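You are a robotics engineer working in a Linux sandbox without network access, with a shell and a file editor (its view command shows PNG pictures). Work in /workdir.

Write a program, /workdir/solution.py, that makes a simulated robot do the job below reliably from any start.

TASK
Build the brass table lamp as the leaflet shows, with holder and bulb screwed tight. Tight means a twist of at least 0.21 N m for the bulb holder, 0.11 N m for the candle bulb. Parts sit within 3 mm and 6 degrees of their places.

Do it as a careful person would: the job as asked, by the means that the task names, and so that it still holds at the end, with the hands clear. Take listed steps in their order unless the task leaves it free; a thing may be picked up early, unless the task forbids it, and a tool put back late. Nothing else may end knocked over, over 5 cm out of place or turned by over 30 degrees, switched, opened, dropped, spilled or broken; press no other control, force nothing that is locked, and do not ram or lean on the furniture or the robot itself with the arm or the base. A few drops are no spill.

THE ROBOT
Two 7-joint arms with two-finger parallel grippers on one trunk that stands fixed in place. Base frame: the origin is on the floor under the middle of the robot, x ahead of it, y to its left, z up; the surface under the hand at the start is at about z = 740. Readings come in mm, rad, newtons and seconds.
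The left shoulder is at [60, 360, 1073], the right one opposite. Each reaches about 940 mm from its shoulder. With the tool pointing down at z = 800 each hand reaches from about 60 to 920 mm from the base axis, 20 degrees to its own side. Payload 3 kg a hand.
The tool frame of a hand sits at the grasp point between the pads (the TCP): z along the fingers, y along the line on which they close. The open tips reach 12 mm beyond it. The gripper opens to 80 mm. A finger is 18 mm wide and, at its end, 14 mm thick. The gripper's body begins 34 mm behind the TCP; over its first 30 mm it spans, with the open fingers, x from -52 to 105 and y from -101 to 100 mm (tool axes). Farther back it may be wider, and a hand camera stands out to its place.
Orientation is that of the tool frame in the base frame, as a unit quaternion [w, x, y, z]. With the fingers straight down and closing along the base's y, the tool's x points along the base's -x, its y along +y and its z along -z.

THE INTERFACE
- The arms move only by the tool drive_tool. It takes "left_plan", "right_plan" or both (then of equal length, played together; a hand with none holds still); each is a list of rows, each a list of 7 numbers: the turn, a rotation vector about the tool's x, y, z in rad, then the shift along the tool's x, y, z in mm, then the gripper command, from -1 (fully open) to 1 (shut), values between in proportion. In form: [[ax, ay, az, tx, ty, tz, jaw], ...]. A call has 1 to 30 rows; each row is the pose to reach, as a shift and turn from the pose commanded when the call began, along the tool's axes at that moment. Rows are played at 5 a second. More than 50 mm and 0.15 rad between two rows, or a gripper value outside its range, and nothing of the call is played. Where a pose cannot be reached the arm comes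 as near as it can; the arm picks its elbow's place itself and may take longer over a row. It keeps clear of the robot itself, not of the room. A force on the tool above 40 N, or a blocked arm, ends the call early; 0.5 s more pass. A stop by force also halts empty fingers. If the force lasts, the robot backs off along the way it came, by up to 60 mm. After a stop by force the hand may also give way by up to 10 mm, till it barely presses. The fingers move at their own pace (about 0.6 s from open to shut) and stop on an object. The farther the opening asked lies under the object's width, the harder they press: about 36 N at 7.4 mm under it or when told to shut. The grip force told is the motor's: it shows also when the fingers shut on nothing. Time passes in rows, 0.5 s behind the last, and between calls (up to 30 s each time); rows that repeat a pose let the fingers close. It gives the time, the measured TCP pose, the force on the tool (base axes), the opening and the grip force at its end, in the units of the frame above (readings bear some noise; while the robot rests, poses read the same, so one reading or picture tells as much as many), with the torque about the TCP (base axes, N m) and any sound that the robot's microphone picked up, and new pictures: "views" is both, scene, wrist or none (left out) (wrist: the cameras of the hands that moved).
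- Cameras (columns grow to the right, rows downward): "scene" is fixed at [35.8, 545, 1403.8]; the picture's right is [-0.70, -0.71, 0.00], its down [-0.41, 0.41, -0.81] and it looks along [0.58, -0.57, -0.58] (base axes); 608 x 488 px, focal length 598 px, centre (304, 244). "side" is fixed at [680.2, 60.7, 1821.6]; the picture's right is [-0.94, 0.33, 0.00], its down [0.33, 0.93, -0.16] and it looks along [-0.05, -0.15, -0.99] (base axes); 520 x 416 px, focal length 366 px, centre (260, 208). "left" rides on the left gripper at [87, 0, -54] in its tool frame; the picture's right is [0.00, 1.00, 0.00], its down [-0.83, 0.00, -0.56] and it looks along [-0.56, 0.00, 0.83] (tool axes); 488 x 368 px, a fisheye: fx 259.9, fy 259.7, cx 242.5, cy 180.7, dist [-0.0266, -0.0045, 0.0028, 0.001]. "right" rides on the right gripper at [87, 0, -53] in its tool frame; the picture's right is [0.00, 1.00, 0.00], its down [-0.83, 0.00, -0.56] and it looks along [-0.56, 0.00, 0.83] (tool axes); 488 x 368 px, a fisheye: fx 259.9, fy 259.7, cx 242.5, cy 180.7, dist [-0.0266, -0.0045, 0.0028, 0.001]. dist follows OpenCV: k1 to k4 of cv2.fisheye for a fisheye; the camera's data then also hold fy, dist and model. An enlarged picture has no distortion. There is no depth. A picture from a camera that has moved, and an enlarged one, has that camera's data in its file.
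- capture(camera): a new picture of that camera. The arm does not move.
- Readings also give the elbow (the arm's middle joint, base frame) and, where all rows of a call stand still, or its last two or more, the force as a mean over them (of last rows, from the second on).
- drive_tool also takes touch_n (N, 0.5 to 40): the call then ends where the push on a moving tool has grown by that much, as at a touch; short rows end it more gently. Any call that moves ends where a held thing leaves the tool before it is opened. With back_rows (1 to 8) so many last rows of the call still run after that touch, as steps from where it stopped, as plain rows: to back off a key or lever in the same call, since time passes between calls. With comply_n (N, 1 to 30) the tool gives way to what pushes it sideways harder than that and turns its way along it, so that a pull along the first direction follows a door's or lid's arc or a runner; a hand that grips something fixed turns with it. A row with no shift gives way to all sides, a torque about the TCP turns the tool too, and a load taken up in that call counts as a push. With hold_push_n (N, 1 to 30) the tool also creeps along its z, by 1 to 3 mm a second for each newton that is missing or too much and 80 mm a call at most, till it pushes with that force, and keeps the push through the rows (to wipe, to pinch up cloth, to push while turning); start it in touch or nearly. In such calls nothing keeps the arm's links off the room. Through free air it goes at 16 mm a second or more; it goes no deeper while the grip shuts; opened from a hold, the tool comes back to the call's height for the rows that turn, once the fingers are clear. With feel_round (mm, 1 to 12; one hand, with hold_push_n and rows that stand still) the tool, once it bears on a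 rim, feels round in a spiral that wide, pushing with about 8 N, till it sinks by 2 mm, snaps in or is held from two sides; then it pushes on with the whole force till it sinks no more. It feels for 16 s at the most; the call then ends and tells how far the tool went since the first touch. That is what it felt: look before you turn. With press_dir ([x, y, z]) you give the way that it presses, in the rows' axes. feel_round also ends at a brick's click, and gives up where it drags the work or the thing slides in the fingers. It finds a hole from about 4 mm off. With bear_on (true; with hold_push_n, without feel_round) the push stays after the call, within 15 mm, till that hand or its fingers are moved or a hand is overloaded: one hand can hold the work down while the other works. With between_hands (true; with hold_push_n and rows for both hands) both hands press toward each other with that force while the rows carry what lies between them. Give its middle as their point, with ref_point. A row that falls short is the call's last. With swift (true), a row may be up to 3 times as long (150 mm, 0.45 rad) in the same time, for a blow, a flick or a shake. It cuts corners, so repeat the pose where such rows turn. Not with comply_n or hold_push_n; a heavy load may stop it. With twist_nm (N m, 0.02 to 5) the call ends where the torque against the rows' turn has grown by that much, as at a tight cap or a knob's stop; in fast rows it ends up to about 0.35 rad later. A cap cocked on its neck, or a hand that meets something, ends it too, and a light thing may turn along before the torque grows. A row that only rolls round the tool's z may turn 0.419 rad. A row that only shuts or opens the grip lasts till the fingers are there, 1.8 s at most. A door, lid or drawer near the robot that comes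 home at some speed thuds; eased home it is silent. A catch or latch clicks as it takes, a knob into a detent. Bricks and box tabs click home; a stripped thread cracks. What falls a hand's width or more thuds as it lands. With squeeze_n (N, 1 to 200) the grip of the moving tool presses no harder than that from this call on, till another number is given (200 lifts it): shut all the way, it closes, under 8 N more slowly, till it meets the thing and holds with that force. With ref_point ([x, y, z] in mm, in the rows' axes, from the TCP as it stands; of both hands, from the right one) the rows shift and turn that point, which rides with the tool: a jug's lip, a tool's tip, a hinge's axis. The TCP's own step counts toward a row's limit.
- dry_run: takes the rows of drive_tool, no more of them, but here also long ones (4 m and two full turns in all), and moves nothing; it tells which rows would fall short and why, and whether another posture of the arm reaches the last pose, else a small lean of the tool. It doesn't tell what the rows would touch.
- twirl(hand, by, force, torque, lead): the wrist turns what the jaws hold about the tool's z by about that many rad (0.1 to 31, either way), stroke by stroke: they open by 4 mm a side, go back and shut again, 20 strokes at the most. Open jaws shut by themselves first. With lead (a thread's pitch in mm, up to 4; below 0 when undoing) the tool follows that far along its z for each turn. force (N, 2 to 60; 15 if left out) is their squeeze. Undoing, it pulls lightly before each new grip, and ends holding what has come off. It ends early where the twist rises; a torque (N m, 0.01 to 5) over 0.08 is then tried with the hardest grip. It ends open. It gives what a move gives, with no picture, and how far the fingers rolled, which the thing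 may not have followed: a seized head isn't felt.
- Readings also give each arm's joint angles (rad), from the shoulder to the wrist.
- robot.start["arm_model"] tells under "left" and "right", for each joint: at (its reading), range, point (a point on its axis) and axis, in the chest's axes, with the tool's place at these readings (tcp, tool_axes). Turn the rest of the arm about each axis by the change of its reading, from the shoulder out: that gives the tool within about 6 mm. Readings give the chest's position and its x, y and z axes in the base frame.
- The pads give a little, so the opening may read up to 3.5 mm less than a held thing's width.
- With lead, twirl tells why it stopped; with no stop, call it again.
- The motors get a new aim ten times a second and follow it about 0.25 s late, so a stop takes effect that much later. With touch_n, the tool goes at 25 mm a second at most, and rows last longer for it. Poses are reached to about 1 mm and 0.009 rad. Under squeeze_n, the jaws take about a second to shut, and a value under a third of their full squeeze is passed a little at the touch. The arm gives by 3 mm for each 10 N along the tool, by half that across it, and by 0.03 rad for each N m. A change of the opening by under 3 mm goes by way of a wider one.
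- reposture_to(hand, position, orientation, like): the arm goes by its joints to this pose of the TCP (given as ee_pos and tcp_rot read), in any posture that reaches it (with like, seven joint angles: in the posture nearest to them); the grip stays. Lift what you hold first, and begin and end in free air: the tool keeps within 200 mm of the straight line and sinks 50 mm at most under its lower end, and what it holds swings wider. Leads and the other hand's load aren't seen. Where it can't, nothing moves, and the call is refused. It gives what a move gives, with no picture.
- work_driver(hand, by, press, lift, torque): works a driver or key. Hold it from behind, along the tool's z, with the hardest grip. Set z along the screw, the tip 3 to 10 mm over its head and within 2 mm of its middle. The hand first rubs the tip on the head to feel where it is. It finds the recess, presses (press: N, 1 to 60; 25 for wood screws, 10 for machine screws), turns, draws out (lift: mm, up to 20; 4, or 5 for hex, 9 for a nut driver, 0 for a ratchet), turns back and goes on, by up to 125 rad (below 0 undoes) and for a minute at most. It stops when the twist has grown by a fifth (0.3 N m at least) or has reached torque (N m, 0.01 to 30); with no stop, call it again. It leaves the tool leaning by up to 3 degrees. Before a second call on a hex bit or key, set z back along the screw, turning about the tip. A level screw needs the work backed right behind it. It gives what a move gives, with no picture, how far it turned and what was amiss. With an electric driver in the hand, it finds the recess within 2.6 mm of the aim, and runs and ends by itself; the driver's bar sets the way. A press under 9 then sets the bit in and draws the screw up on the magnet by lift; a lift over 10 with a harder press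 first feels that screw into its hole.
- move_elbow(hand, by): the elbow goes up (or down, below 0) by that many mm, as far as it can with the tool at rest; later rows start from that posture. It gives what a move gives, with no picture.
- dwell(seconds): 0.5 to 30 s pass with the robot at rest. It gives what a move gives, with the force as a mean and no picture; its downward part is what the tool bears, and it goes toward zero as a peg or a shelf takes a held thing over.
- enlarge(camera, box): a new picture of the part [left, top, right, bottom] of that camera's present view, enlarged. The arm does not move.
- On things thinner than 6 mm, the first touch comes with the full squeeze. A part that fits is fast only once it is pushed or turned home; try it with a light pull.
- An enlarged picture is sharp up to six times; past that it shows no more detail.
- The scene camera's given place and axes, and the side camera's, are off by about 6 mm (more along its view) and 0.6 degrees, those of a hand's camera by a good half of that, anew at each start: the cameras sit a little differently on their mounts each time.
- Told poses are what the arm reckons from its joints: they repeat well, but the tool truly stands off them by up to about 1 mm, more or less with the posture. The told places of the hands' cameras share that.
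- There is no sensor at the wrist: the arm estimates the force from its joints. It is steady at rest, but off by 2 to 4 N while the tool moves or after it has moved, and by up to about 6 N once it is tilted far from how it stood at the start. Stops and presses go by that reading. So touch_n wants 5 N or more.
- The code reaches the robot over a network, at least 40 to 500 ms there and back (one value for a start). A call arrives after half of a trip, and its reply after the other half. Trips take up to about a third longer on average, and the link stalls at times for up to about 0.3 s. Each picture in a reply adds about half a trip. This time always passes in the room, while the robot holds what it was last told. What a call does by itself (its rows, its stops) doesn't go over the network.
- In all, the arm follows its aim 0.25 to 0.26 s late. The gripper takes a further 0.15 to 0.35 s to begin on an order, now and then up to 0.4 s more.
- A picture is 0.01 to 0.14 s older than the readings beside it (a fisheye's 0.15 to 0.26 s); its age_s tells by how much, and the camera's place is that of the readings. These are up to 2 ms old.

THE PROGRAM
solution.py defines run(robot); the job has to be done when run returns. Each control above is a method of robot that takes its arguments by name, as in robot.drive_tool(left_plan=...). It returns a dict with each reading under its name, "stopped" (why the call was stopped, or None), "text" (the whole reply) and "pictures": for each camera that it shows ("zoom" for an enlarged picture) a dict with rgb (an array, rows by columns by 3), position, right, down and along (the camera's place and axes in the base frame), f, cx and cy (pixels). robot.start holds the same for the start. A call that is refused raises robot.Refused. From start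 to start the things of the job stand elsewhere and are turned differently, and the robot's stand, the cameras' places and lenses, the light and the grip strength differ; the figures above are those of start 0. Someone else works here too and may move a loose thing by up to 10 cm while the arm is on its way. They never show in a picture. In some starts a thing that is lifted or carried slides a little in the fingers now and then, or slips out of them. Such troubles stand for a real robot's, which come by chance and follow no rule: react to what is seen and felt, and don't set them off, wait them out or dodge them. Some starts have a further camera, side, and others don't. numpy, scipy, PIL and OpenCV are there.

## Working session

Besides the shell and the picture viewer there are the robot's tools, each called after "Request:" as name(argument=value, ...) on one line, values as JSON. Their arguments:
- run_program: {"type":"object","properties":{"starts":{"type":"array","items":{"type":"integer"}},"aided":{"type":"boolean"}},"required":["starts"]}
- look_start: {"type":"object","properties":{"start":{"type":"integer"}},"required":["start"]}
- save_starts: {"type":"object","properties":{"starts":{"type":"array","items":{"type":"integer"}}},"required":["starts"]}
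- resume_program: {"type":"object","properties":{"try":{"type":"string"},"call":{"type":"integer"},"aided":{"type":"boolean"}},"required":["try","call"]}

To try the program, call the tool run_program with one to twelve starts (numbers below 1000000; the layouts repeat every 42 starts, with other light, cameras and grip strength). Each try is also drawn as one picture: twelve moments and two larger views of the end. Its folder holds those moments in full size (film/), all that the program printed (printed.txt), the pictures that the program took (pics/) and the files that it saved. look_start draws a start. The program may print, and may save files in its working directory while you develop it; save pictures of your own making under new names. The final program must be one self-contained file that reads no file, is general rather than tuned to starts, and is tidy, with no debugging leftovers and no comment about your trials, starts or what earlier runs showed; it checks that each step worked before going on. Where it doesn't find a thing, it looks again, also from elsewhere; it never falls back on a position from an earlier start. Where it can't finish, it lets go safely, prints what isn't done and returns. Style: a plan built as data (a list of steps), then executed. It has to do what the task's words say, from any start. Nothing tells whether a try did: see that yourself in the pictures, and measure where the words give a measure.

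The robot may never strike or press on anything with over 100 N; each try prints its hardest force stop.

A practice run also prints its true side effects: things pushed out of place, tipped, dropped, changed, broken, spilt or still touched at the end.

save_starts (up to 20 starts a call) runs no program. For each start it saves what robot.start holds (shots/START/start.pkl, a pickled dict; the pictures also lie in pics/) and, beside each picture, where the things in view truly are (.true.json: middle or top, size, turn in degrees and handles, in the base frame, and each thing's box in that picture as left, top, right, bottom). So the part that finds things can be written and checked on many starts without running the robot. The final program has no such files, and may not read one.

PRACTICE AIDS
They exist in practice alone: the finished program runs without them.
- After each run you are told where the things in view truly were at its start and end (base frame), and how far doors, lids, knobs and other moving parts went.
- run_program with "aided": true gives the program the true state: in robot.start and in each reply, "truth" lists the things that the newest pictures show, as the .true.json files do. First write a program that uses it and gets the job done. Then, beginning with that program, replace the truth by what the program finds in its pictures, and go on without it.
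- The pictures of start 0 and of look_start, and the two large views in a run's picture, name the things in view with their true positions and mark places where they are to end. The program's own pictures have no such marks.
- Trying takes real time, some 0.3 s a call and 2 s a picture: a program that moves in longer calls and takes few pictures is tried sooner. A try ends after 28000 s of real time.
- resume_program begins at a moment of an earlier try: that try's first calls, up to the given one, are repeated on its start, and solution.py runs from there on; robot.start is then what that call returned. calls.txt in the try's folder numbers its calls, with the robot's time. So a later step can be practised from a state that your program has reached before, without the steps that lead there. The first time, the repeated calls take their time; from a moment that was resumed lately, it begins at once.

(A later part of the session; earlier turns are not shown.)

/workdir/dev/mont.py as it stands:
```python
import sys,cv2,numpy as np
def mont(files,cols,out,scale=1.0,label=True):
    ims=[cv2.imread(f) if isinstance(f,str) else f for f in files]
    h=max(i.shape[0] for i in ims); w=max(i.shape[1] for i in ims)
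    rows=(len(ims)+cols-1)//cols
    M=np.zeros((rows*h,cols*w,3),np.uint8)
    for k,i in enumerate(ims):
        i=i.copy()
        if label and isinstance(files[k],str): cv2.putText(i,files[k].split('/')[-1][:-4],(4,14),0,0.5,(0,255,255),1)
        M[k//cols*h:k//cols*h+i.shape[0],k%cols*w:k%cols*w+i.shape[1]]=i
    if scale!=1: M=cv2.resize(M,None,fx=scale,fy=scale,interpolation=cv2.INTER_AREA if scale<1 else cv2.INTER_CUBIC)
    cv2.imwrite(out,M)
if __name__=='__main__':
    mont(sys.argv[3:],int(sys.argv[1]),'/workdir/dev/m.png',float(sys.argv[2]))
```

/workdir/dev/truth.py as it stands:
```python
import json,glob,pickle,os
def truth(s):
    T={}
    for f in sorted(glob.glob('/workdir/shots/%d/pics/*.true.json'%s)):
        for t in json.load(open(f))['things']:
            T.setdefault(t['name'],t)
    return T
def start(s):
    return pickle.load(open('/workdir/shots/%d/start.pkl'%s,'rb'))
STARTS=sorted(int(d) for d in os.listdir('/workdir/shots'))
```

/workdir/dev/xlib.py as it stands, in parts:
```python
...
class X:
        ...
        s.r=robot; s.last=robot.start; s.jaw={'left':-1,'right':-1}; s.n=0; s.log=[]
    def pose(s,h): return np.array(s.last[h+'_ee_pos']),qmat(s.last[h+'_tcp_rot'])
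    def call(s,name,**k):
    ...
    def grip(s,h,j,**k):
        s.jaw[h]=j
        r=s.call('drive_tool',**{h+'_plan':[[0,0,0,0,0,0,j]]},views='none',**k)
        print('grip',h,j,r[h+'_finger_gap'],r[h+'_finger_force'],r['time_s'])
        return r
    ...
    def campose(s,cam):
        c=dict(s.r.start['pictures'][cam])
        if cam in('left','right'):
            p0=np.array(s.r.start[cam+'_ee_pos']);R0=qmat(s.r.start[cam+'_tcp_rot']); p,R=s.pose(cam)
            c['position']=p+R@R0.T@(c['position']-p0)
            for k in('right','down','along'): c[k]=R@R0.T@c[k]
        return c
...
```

View /workdir/dev/m.png

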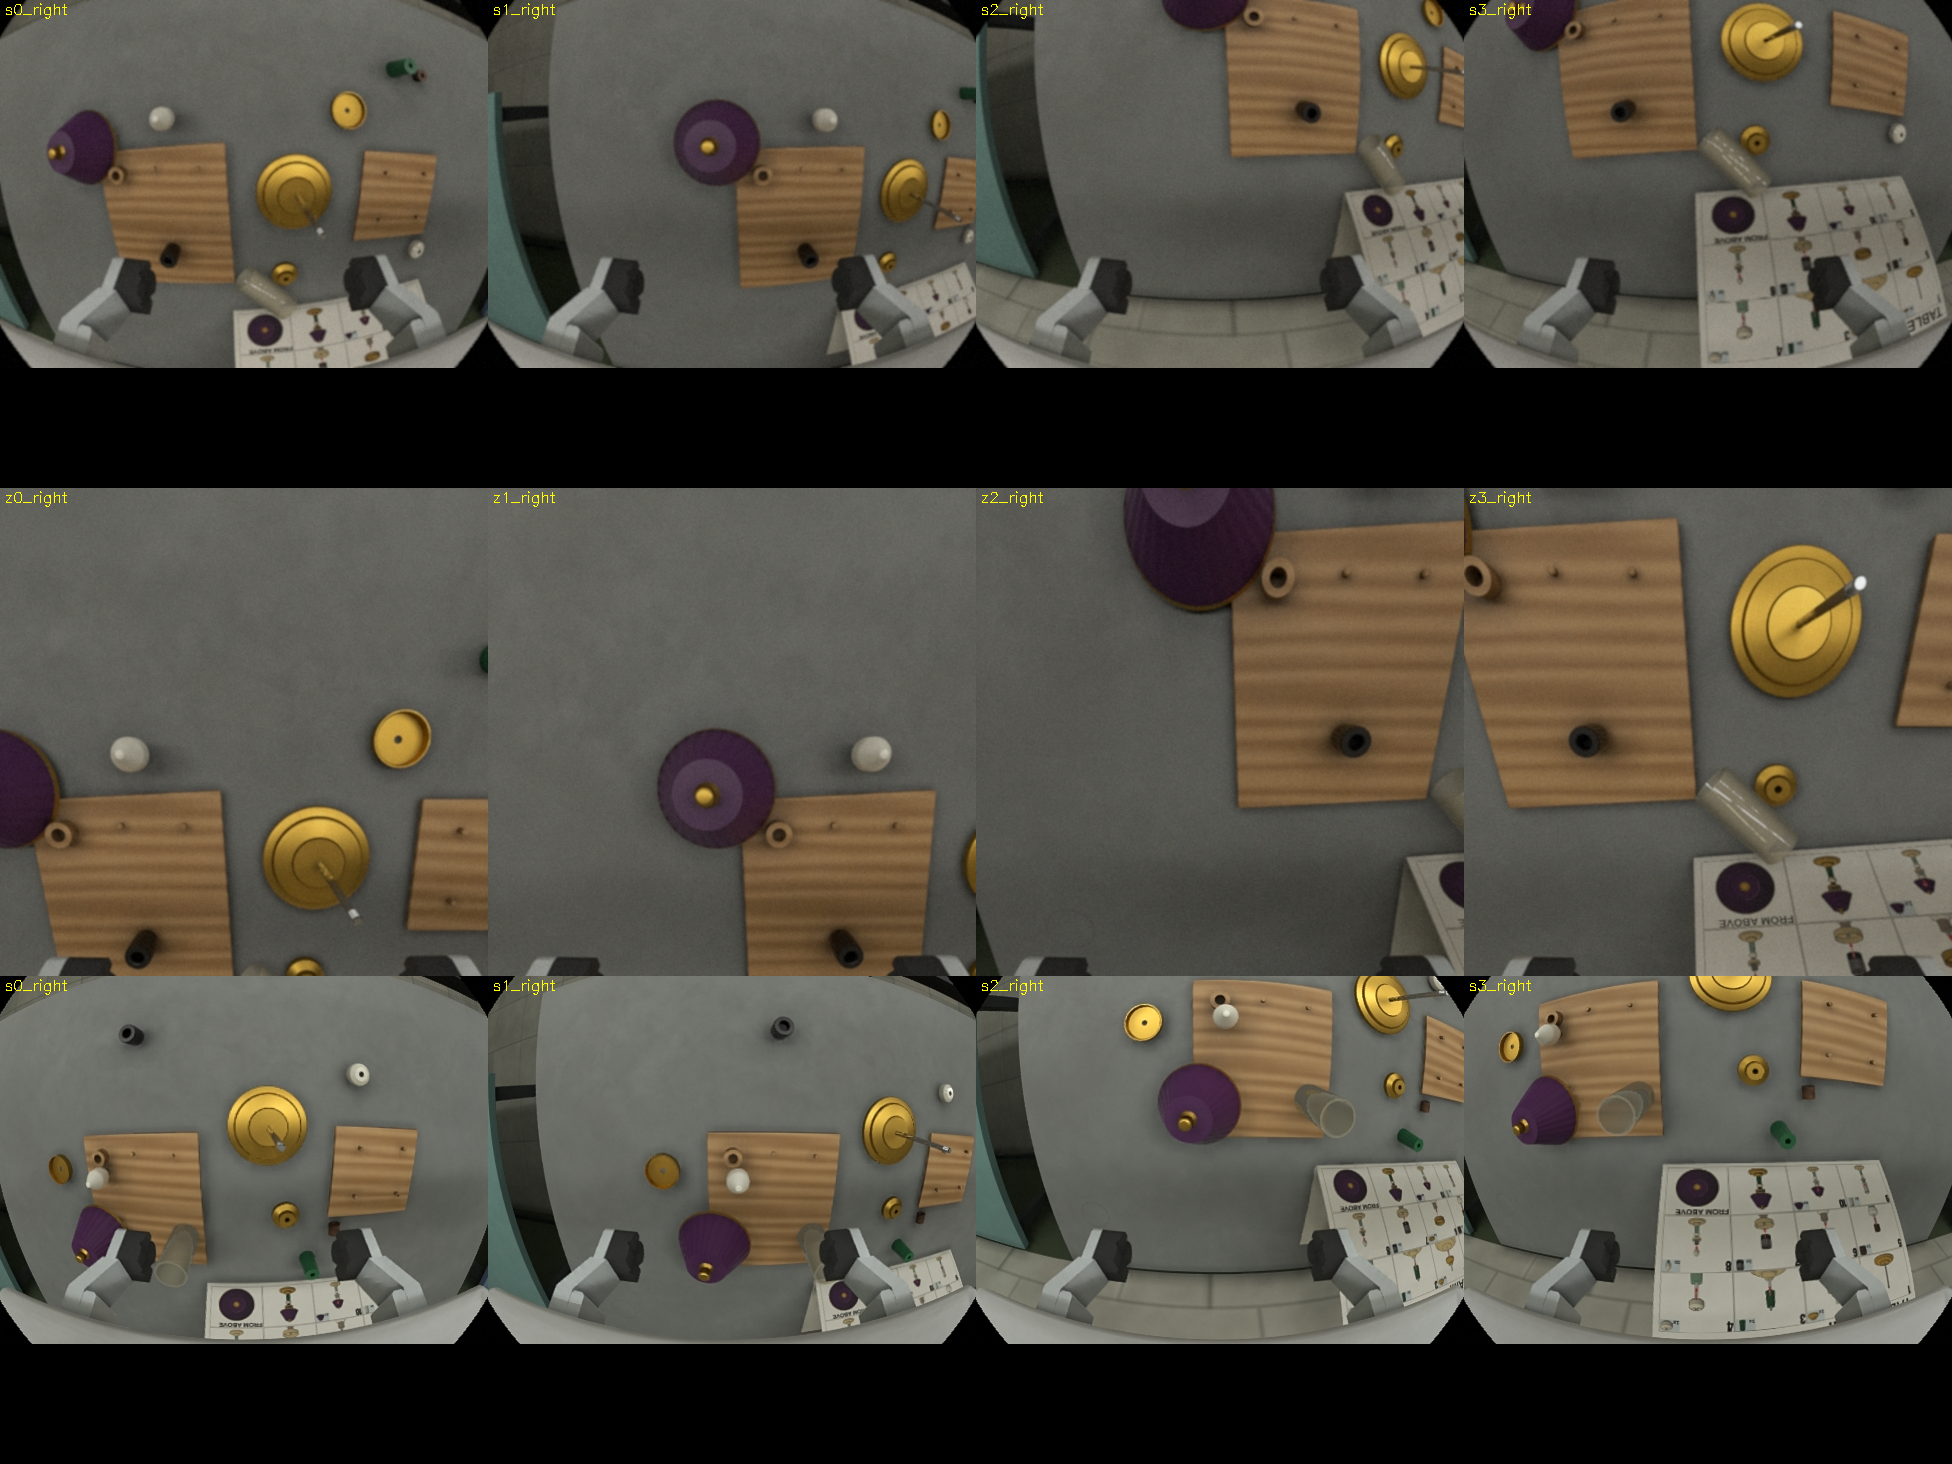

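```bash
mkdir -p /workdir/dev/src; cd /workdir/dev
cat > src/10_geom.py <<'E'


# --------------------------------------------------------------------------- geometry

def unit(v):
    v = np.asarray(v, float)
    return v / np.maximum(np.linalg.norm(v, axis=-1, keepdims=True), 1e-12)


def turn(rotvec):
    return Rotation.from_rotvec(rotvec).as_matrix()


def rotvec(matrix):
    return Rotation.from_matrix(matrix).as_rotvec()


def angle(a, b):
    """Angle between two directions in degrees."""
    return float(np.degrees(np.arccos(np.clip(unit(a) @ unit(b), -1, 1))))


def heading(degrees):
    return np.array([np.cos(np.radians(degrees)), np.sin(np.radians(degrees)), 0.0])


def swing(a, b):
    """The smallest rotation that takes direction a to direction b."""
    axis = np.cross(a, b)
    if np.linalg.norm(axis) < 1e-9:
        axis = np.cross(a, X if abs(a[0]) < 0.9 else Y)
    return turn(unit(axis) * np.radians(angle(a, b)))


@dataclass(frozen=True)
class Pose:
    """A frame: its origin and its axes (columns) in some other frame."""
    p: np.ndarray
    R: np.ndarray

    @staticmethod
    def along(point, axis):
        return Pose(np.asarray(point, float), swing(Z, unit(axis)))

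    @property
    def axis(self):
        return self.R[:, 2]

    def __mul__(self, other):
        return Pose(self.p + self.R @ other.p, self.R @ other.R)

    def inverse(self):
        return Pose(-self.R.T @ self.p, self.R.T)

    def outward(self, points):
        return np.asarray(points) @ self.R.T + self.p

    def inward(self, points):
        return (np.asarray(points) - self.p) @ self.R

    def shifted(self, by):
        return Pose(self.p + by, self.R)


class Solid:
    """A solid of revolution about z, given by its closed (r, z) profile, outside to the right."""

    def __init__(self, profile, clear=False):
        self.profile = np.array(profile, float)
        self.clear = clear
        self.run = np.roll(self.profile, -1, 0) - self.profile
        self.normal = unit(self.run[:, ::-1] * [1, -1])
        self.radius, self.height = self.profile.max(0)
        self.middle = Z * self.height / 2
        corners = np.vstack([self.profile, [[0, 0], [0, self.height]]])
        self.hull = corners[ConvexHull(corners).vertices]

    def rings(self, profile, spacing):
        out = []
        for r, z in profile:
            a = np.linspace(0, 2 * np.pi, int(2 * np.pi * r / spacing) + 1, endpoint=False)
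            out.append(np.c_[r * np.cos(a), r * np.sin(a), np.full(len(a), z)])
        return np.vstack(out)

    @cached_property
    def corners(self):
        return self.rings(self.hull, self.radius / 4)

    @cached_property
    def skin(self):
        """Points that cover the surface."""
        line = [p + d * t for p, d in zip(self.profile, self.run)
                for t in np.linspace(0, 1, int(np.linalg.norm(d) / 7) + 1, endpoint=False)]
        return self.rings(line, min(5, self.radius / 4))

    def depth(self, axis):
        """How far the solid reaches below its origin when its axis points this way."""
        r, z = self.profile.T
        return float(np.max(r * np.hypot(*axis[:2]) - z * axis[2]))

    def edges(self, eye):
        """Points and tangents of the contours and creases that are seen from the eye."""
        rho, bearing = np.hypot(*eye[:2]), np.arctan2(eye[1], eye[0])
        spacing = np.clip(self.radius / 8, 1.5, 5)
        points, tangents, outs = [], [], []
        for i, (r, z) in enumerate(self.profile):
            before, after = self.normal[i - 1], self.normal[i]
            if r > 1 and (before @ after < 0.999):
                a = np.linspace(0, 2 * np.pi, max(int(2 * np.pi * r / spacing), 20), endpoint=False)
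                toward = np.c_[rho * np.cos(a - bearing) - r, np.full(len(a), eye[2] - z)]
                fronts = (toward @ before > 0).astype(int) + (toward @ after > 0)
                sharp = before @ after < 0.9
                a = a[(fronts == 1) | (sharp & ((fronts == 2) | self.clear))]
                radial = np.c_[np.cos(a), np.sin(a), 0 * a]
                points.append(radial * r + Z * z)
                tangents.append(np.cross(Z, radial))
                out = unit(before + after)
                outs.append(radial * out[0] + Z * out[1])
            dr, dz = self.run[i]
            grazing = after[0] * r + after[1] * (z - eye[2])
            if r + dr / 2 > 1 and abs(grazing) < abs(after[0]) * rho:
                count = int(np.hypot(dr, dz) / spacing + 0.5)
                t = ((np.arange(count) + 0.5) / max(count, 1))[:, None]
                for side in (-1, 1):
                    a = bearing + side * np.arccos(grazing / (after[0] * rho))
                    radial = np.array([np.cos(a), np.sin(a), 0])
                    points.append(radial * (r + dr * t) + Z * (z + dz * t))
                    tangents.append(np.tile(unit(radial * dr + Z * dz), (count, 1)))
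                    outs.append(np.tile(radial * after[0] + Z * after[1], (count, 1)))
        points, tangents, outs = map(np.vstack, (points, tangents, outs))
        seen = np.ones(len(points), bool) if self.clear else ~self.hides(points + 0.15 * outs, eye)
        return points[seen], tangents[seen]

    def hides(self, points, eye):
        """Whether the surface lies between each point and the eye."""
        ray = eye - points
        nr, nz = self.normal.T
        level = (self.normal * self.profile).sum(1) - np.outer(points[:, 2], nz)
        slope = np.outer(ray[:, 2], nz)
        a = np.outer((ray[:, :2] ** 2).sum(1), nr ** 2) - slope ** 2
        b = np.outer((ray[:, :2] * points[:, :2]).sum(1), nr ** 2) + level * slope
        c = np.outer((points[:, :2] ** 2).sum(1), nr ** 2) - level ** 2
        square = np.where(np.abs(nr) < 1e-9, 0, b * b - a * c)
        hit = np.zeros(len(points), bool)
        for side in (-1, 1):
            t = (-b + side * np.sqrt(np.maximum(square, 0))) / np.where(np.abs(a) < 1e-12, 1e-12, a)
            at = points[:, None] + t[..., None] * ray[:, None]
            offset = np.stack([np.hypot(at[..., 0], at[..., 1]), at[..., 2]], -1) - self.profile
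            along = (offset * self.run).sum(-1) / (self.run ** 2).sum(-1)
            on = np.abs((offset * self.normal).sum(-1)) < 0.01
            hit |= ((square >= 0) & (t > 0) & (t < 1) & on & (along >= 0) & (along <= 1)).any(1)
        return hit


class Sheet:
    """A thing that is known by one flat four-sided face, with pegs (x, y, radius, top) on it."""

    def __init__(self, corners, pegs=()):
        self.corners = np.array(corners, float)
        self.pegs = pegs
        self.middle = self.corners.mean(0)
        self.radius = np.linalg.norm(self.corners - self.middle, axis=1).max()
        self.height = self.corners[:, 2].max()

    @cached_property
    def skin(self):
        a, b, _, d = self.corners
        u, v = (np.linspace(0, 1, int(np.linalg.norm(end - a) / 6) + 1) for end in (b, d))
        face = (a + u[:, None, None] * (b - a) + v[None, :, None] * (d - a)).reshape(-1, 3)
        pegs = [heading(around) * r + [x, y, z] for x, y, r, top in self.pegs
                for around in range(0, 360, 30) for z in (top, top - 6)]
        return np.vstack([face, *pegs])

    def edges(self, eye):
        run = np.roll(self.corners, -1, 0) - self.corners
        t = np.linspace(0.03, 0.97, 30)[:, None, None]
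        return (self.corners + t * run).reshape(-1, 3), np.tile(unit(run), (30, 1))
E
cat > src/20_view.py <<'E'


# --------------------------------------------------------------------------- pictures

class View:
    """One picture of a hand camera, with the tool's pose when it was taken."""

    def __init__(self, picture, tool, mount, gap):
        self.rgb = picture["rgb"]
        self.tool, self.mount, self.gap = tool, mount, gap
        self.focal = np.array([picture["f"], picture.get("fy", picture["f"])])
        self.centre = np.array([picture["cx"], picture["cy"]])
        self.dist = picture.get("dist")
        self.levels = [self.rgb.astype(np.float32)]

    @property
    def camera(self):
        return self.tool * self.mount

    def project(self, points):
        q = self.camera.inward(points)
        if self.dist is None:
            return q[..., :2] / np.maximum(q[..., 2:], 1) * self.focal + self.centre
        r = np.maximum(np.linalg.norm(q[..., :2], axis=-1, keepdims=True), 1e-9)
        theta = np.arctan2(r, q[..., 2:])
        bent = theta * (1 + sum(k * theta ** (2 * i + 2) for i, k in enumerate(self.dist)))
        return q[..., :2] / r * bent * self.focal + self.centre

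    def rays(self, pixels):
        """Directions, in the base frame, in which these pixels look."""
        q = (pixels - self.centre) / self.focal
        if self.dist is None:
            return unit(np.concatenate([q, np.ones_like(q[..., :1])], -1)) @ self.camera.R.T
        theta = bent = np.maximum(np.linalg.norm(q, axis=-1, keepdims=True), 1e-9)
        for _ in range(4):
            theta = bent / (1 + sum(k * theta ** (2 * i + 2) for i, k in enumerate(self.dist)))
        return np.concatenate([q / bent * np.sin(theta), np.cos(theta)], -1) @ self.camera.R.T

    def scale(self, point):
        """Pixels per millimetre at a point."""
        offset = point - self.camera.p
        across = unit(np.cross(offset, self.camera.R[:, 1]))
        return float(np.linalg.norm(self.project(point + across) - self.project(point)))

    @cached_property
    def depth(self):
        """For each pixel, how far away the hand itself is (infinite where it does not show)."""
        depth = np.full(self.rgb.shape[:2], np.inf, np.float32)
        for box in finger_boxes(self.gap) + [PALM]:
            grid = np.stack(np.meshgrid(*(np.linspace(*box[2 * i:2 * i + 2], 3) for i in range(3))), -1)
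            corners = self.tool.outward(grid.reshape(-1, 3))
            mask = np.zeros(depth.shape, np.uint8)
            outline = np.clip(self.project(corners), -2e4, 2e4).astype(np.int32)
            cv2.fillConvexPoly(mask, cv2.convexHull(outline), 1)
            depth[mask > 0] = np.minimum(depth[mask > 0], np.linalg.norm(corners.mean(0) - self.camera.p))
        if self.dist is not None:
            rows, columns = np.indices(depth.shape)
            depth[np.hypot(columns - self.centre[0], rows - self.centre[1]) > 255] = 0
        return depth

    def sees(self, points, pixels):
        """Whether points fall inside the picture, clear of the hand."""
        height, width = self.rgb.shape[:2]
        inside = ((pixels > 2) & (pixels < [width - 3, height - 3])).all(-1)
        u, v = np.clip(pixels, 0, [width - 1, height - 1]).astype(int).T
        return inside & (self.depth[v, u] > np.linalg.norm(points - self.camera.p, axis=-1) + 8)

    def sample(self, pixels, step):
        """Colours at these places, from a copy of the picture that suits steps of this length."""
        level = int(np.clip(np.round(np.log2(max(step, 1))), 0, 4))
        while len(self.levels) <= level:
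            self.levels.append(cv2.pyrDown(self.levels[-1]))
        at = ((pixels - 0.5) / 2 ** level).astype(np.float32)
        return cv2.remap(self.levels[level], at, None, cv2.INTER_LINEAR, borderMode=cv2.BORDER_REPLICATE)


@dataclass
class Match:
    """Model edge points against the edges of one picture."""
    points: np.ndarray      # base frame
    pulls: np.ndarray       # base-frame directions, square to the edge and to the line of sight
    misses: np.ndarray      # mm from each point to its edge, along its pull
    weights: np.ndarray     # 0 to 1: how clear that edge is


def match_edges(view, shape, pose, reach, screens=()):
    """Look for an edge within about `reach` mm of each edge point of a shape at a pose."""
    eye = view.camera.p
    points, tangents = shape.edges(pose.inward(eye))
    points, tangents = pose.outward(points), tangents @ pose.R.T
    seen = view.sees(points, view.project(points))
    for solid, place in screens:
        seen &= ~solid.hides(place.inward(points), place.inward(eye))
    if seen.sum() < 5:
        return Match(np.zeros((0, 3)), np.zeros((0, 3)), np.zeros(0), np.zeros(0))
    points, tangents = points[seen], tangents[seen]
    pixels = view.project(points)
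    pulls = unit(np.cross(tangents, points - eye))
    along = unit(view.project(points + 0.1 * tangents) - pixels)
    across = along[:, ::-1] * [1, -1]
    gain = ((view.project(points + 0.1 * pulls) - pixels) * across).sum(1) * 10
    step = max(reach * np.median(np.abs(gain)) / 3, 0.7)
    steps = np.arange(-9, 10) * step
    line = pixels[:, None] + steps[None, :, None] * across[:, None]
    strips = np.stack([view.sample(line + k * max(step, 1.5) * along[:, None], step) for k in (-1, 0, 1)])
    light = np.sqrt((strips.mean((0, 2, 3)) + 20) / 120)[:, None]
    normal = np.linalg.norm(strips[:, :, 2:].mean(0) - strips[:, :, :-2].mean(0), axis=-1)
    skew = np.linalg.norm(strips[2] - strips[0], axis=-1)[:, 1:-1]
    edge = np.maximum(normal - 0.6 * skew, 0) / light
    edge = np.maximum(edge - np.percentile(edge, 35, axis=1, keepdims=True), 0)
    steps = steps[1:-1]
    near = edge * np.exp(-0.5 * (steps / (3 * step)) ** 2)
    index = np.arange(len(steps))
    peak = near.argmax(1)
    bump = edge ** 2 * np.exp(-0.5 * ((index - peak[:, None]) / 1.5) ** 2) + 1e-9
    misses = (bump * steps).sum(1) / bump.sum(1) / gain
    strength = near.max(1) ** 2
    return Match(points, pulls, misses, strength / (strength + FAINT_EDGE ** 2))


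def edge_score(views, shape, pose, reach, screens=()):
    """The share of a shape's edges that the pictures bear out."""
    matches = [match_edges(view, shape, pose, reach, screens) for view in views]
    hits = np.concatenate([m.weights * np.exp(-(m.misses / reach) ** 2) for m in matches])
    return float(hits.sum() / (len(hits) + 5))


def robust(match, reach):
    return np.sqrt(match.weights / (1 + (match.misses / (0.6 * reach)) ** 2))


def fit_pose(views, shape, pose, reaches, slack, screens=()):
    """Move a shape onto its edges in the pictures.

    `slack` is a function of the pose. It gives rows and values of further linear conditions on
    the step (shift of the middle in mm, turn about it in rad).
    """
    for reach in reaches:
        middle = pose.outward(shape.middle)
        rows, values = slack(pose)
        rows, values = [np.diag([0.05] * 3 + [0.05 * shape.radius] * 3), rows], [np.zeros(6), values]
        for view in views:
            match = match_edges(view, shape, pose, reach, screens)
            weight = robust(match, reach)
            rows.append(np.c_[match.pulls, np.cross(match.points - middle, match.pulls)] * weight[:, None])
            values.append(match.misses * weight)
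        step = np.linalg.lstsq(np.vstack(rows), np.concatenate(values), rcond=None)[0]
        R = turn(step[3:]) @ pose.R
        pose = Pose(middle + step[:3] - R @ shape.middle, R)
    return pose


def free(pose):
    return np.zeros((0, 6)), np.zeros(0)


def standing(height, firmness=30.0):
    """Conditions for a thing that stands level with its origin at a height."""
    def slack(pose):
        rows = np.diag([0, 0, firmness, 3000, 3000, 0])
        return rows, rows @ np.r_[0, 0, height - pose.p[2], np.cross(pose.axis, Z)]
    return slack


def fit_mount(views, shape, pose):
    """The camera's true place on the hand, and the pose of a thing that stands on the table.

    The views show that thing from several sides and heights.
    """
    told = mount = views[0].mount
    for reach in (5, 4, 3, 2, 1.5, 1, 0.7, 0.5, 0.4, 0.3, 0.3):
        firm = np.array([0, 0, 1.0, 0.3, 0.3, 0.3, 150, 150, 150])
        drift = np.r_[0, 0, pose.p[2] - TABLE, mount.p - told.p, rotvec(mount.R @ told.R.T)]
        rows, values = [np.diag(firm + 1e-3)], [-firm * drift]
        for view in views:
            match = match_edges(view, shape, pose, reach)
            pulls, arms = match.pulls @ view.tool.R, view.tool.inward(match.points) - mount.p
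            weight = robust(match, reach) * 0.5
            rows.append(np.c_[match.pulls, -pulls, -np.cross(arms, pulls)] * weight[:, None])
            values.append(match.misses * weight)
        step = np.linalg.lstsq(np.vstack(rows), np.concatenate(values), rcond=None)[0]
        pose, mount = pose.shifted(step[:3]), Pose(mount.p + step[3:6], turn(step[6:]) @ mount.R)
        for view in views:
            view.mount = mount
    return mount, pose
E
cat > src/00_head.py <<'E'
"""Build the brass table lamp: stack the parts on the foot's rod, screw holder and bulb tight,
and put chimney and shade on.

All lengths are in mm and, unless said otherwise, in the robot's base frame.
"""
from dataclasses import dataclass
from functools import cached_property

import cv2
import numpy as np
from scipy.spatial import ConvexHull
from scipy.spatial.transform import Rotation

X, Y, Z = np.eye(3)
TABLE = 740.0
FAINT_EDGE = 8.0
PALM = (-28, 28, -102, 102, -105, -34)


def finger_boxes(gap):
    boxes = []
    for x, inner, outer, back, front in ((9.5, 0, 14, -7, 12), (11, 3, 22, -20, -7), (12, 9, 27, -34, -20)):
        boxes += [(-x, x, gap / 2 + inner, gap / 2 + outer, back, front),
                  (-x, x, -gap / 2 - outer, -gap / 2 - inner, back, front)]
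    return boxes
E
cat > dv.py <<'E'
# dev helpers: load the program's source and saved views
import glob,json,sys,os,time
sys.path.insert(0,'/workdir/dev')
exec(''.join(open(f).read() for f in sorted(glob.glob('/workdir/dev/src/*.py'))))
from truth import truth,start
from mont import mont
np.set_printoptions(precision=2,suppress=True,linewidth=170)
def _q(q): return Rotation.from_quat([q[1],q[2],q[3],q[0]]).as_matrix()
def loadview(path,hand=None,mount=None):
    d=json.load(open(path+'.json')); d['rgb']=cv2.imread(path+'.png')[:,:,::-1].copy(); s=d['state']
    if hand is None: hand=min(('left','right'),key=lambda h:abs(np.linalg.norm(np.array(s[h+'_ee_pos'])-d['position'])-102))
    tool=Pose(np.array(s[hand+'_ee_pos']),_q(s[hand+'_tcp_rot']))
    cam=Pose(np.array(d['position']),Rotation.from_matrix(np.array([d['right'],d['down'],d['along']]).T).as_matrix())
    v=View(d,tool,tool.inverse()*cam if mount is None else mount[hand],s[hand+'_finger_gap']); v.hand=hand; v.state=s
    return v
def draw(view,items,k=1,box=None):
    im=cv2.resize(view.rgb[:,:,::-1],None,fx=k,fy=k,interpolation=cv2.INTER_CUBIC)
    for shape,pose in items:
        p,t=shape.edges(pose.inward(view.camera.p)); p=pose.outward(p); uv=view.project(p); ok=view.sees(p,uv)
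        for q,o in zip(uv,ok):
            if abs(q).max()<1e4: cv2.circle(im,(int((q[0]*k-.5)*16),int((q[1]*k-.5)*16)),14,(0,0,255) if o else (255,128,0),-1,cv2.LINE_AA,4)
    return im
E
cat > prof0.py <<'E'
PR=dict(
foot=[(0,0),(61,0),(62,1),(62,7),(60,9),(52,10),(52,15),(50,17),(29,21),(28,24),(4,24),(4,159),(3,161),(0,161)],
collar=[(5.3,0),(24,0),(24,8.8),(13.4,15.4),(13,22),(4.5,22),(4.5,.8)],
column=[(5.3,0),(15,0),(13,56),(4.5,56),(4.5,.8)],
bead=[(5.3,0),(10.8,0),(18,7),(16.8,20),(10.8,26),(4.5,26),(4.5,.8)],
sleeve=[(5.3,0),(11,0),(11,20),(4.5,20),(4.5,.8)],
cup=[(5.3,0),(28,0),(28.75,.8),(28.75,15),(27.2,15),(26.5,4),(4.5,4),(4.5,.8)],
holder=[(5.5,0),(13.5,0),(14.5,1),(14.5,17),(15,19),(15,39),(14,40),(9,40),(7,38),(7,24),(0,24),(0,12),(4.2,12),(4.2,1.3)],
bulb=[(0,0),(5,0),(6.6,3),(6.6,15.5),(10.3,16),(16.4,28.5),(15.8,48),(4.5,68),(2.5,70),(0,70)],
chimney=[(22.5,0),(25,0),(25,112),(22.5,112)],
shade=[(0,0),(66,0),(65,4),(32,74),(12,74),(8.5,78),(8.5,91),(6,94),(0,94)])
E
cat > t1.py <<'E'
from dv import *
from prof0 import PR
S={n:Solid(p,n=='chimney') for n,p in PR.items()}
ims=[]
for n,dz in [('collar',4),('column',6),('bead',6),('sleeve',1),('cup',1),('holder',6),('bulb',28),('chimney',8),('shade',6)]:
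    v=loadview('../runs/007_start1/%s_side'%n); h='left' if v.hand=='right' else 'right'
    p=np.array(v.state[h+'_ee_pos'])+[0,0,dz-S[n].height]
    pose=fit_pose([v],S[n],Pose.along(p,Z),[5,4,3,2,1.5,1,.7,.5,.4,.3,.3],free)
    print(n,pose.p-p,pose.axis,edge_score([v],S[n],pose,.3))
    ims.append(draw(v,[(S[n],pose)]))
v=loadview('../runs/008_start1/foot_a'); pose=fit_pose([v],S['foot'],Pose.along([506,3,740],Z),[5,4,3,2,1.5,1,.7,.5,.4,.3,.3],standing(740,.1)); print(pose.p)
ims.append(draw(v,[(S['foot'],pose)]))
mont(ims,4,'m.png')
E
time python3 t1.py
```

```text
collar [ 1.16 -2.79  0.23] [0.   0.03 1.  ] 0.48661796744870567
column [1.22 1.4  0.73] [0.01 0.01 1.  ] 0.6481332781220138
bead [ 1.54 -1.91  0.03] [-0.01  0.04  1.  ] 0.4010655746572924
sleeve [ 1.67  3.44 -3.01] [-0.01 -0.03  1.  ] 0.7530419312317456
cup [-2.31 -2.78 -0.24] [0.   0.03 1.  ] 0.6009782703104309
holder [-1.62 -3.45 -1.7 ] [-0.01 -0.02  1.  ] 0.5109382864896025
bulb [-1.93 -3.95 -1.11] [0.   0.01 1.  ] 0.4375933177812976
chimney [-3.62  4.8  -2.81] [ 0.02 -0.    1.  ] 0.1702049095281543
shade [-2.48 -4.03 -3.84] [ 0.   -0.01  1.  ] 0.545357648267626
[504.13  -0.98 738.17]
real	0m0.930s
user	0m0.907s
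sys	0m0.107s
```

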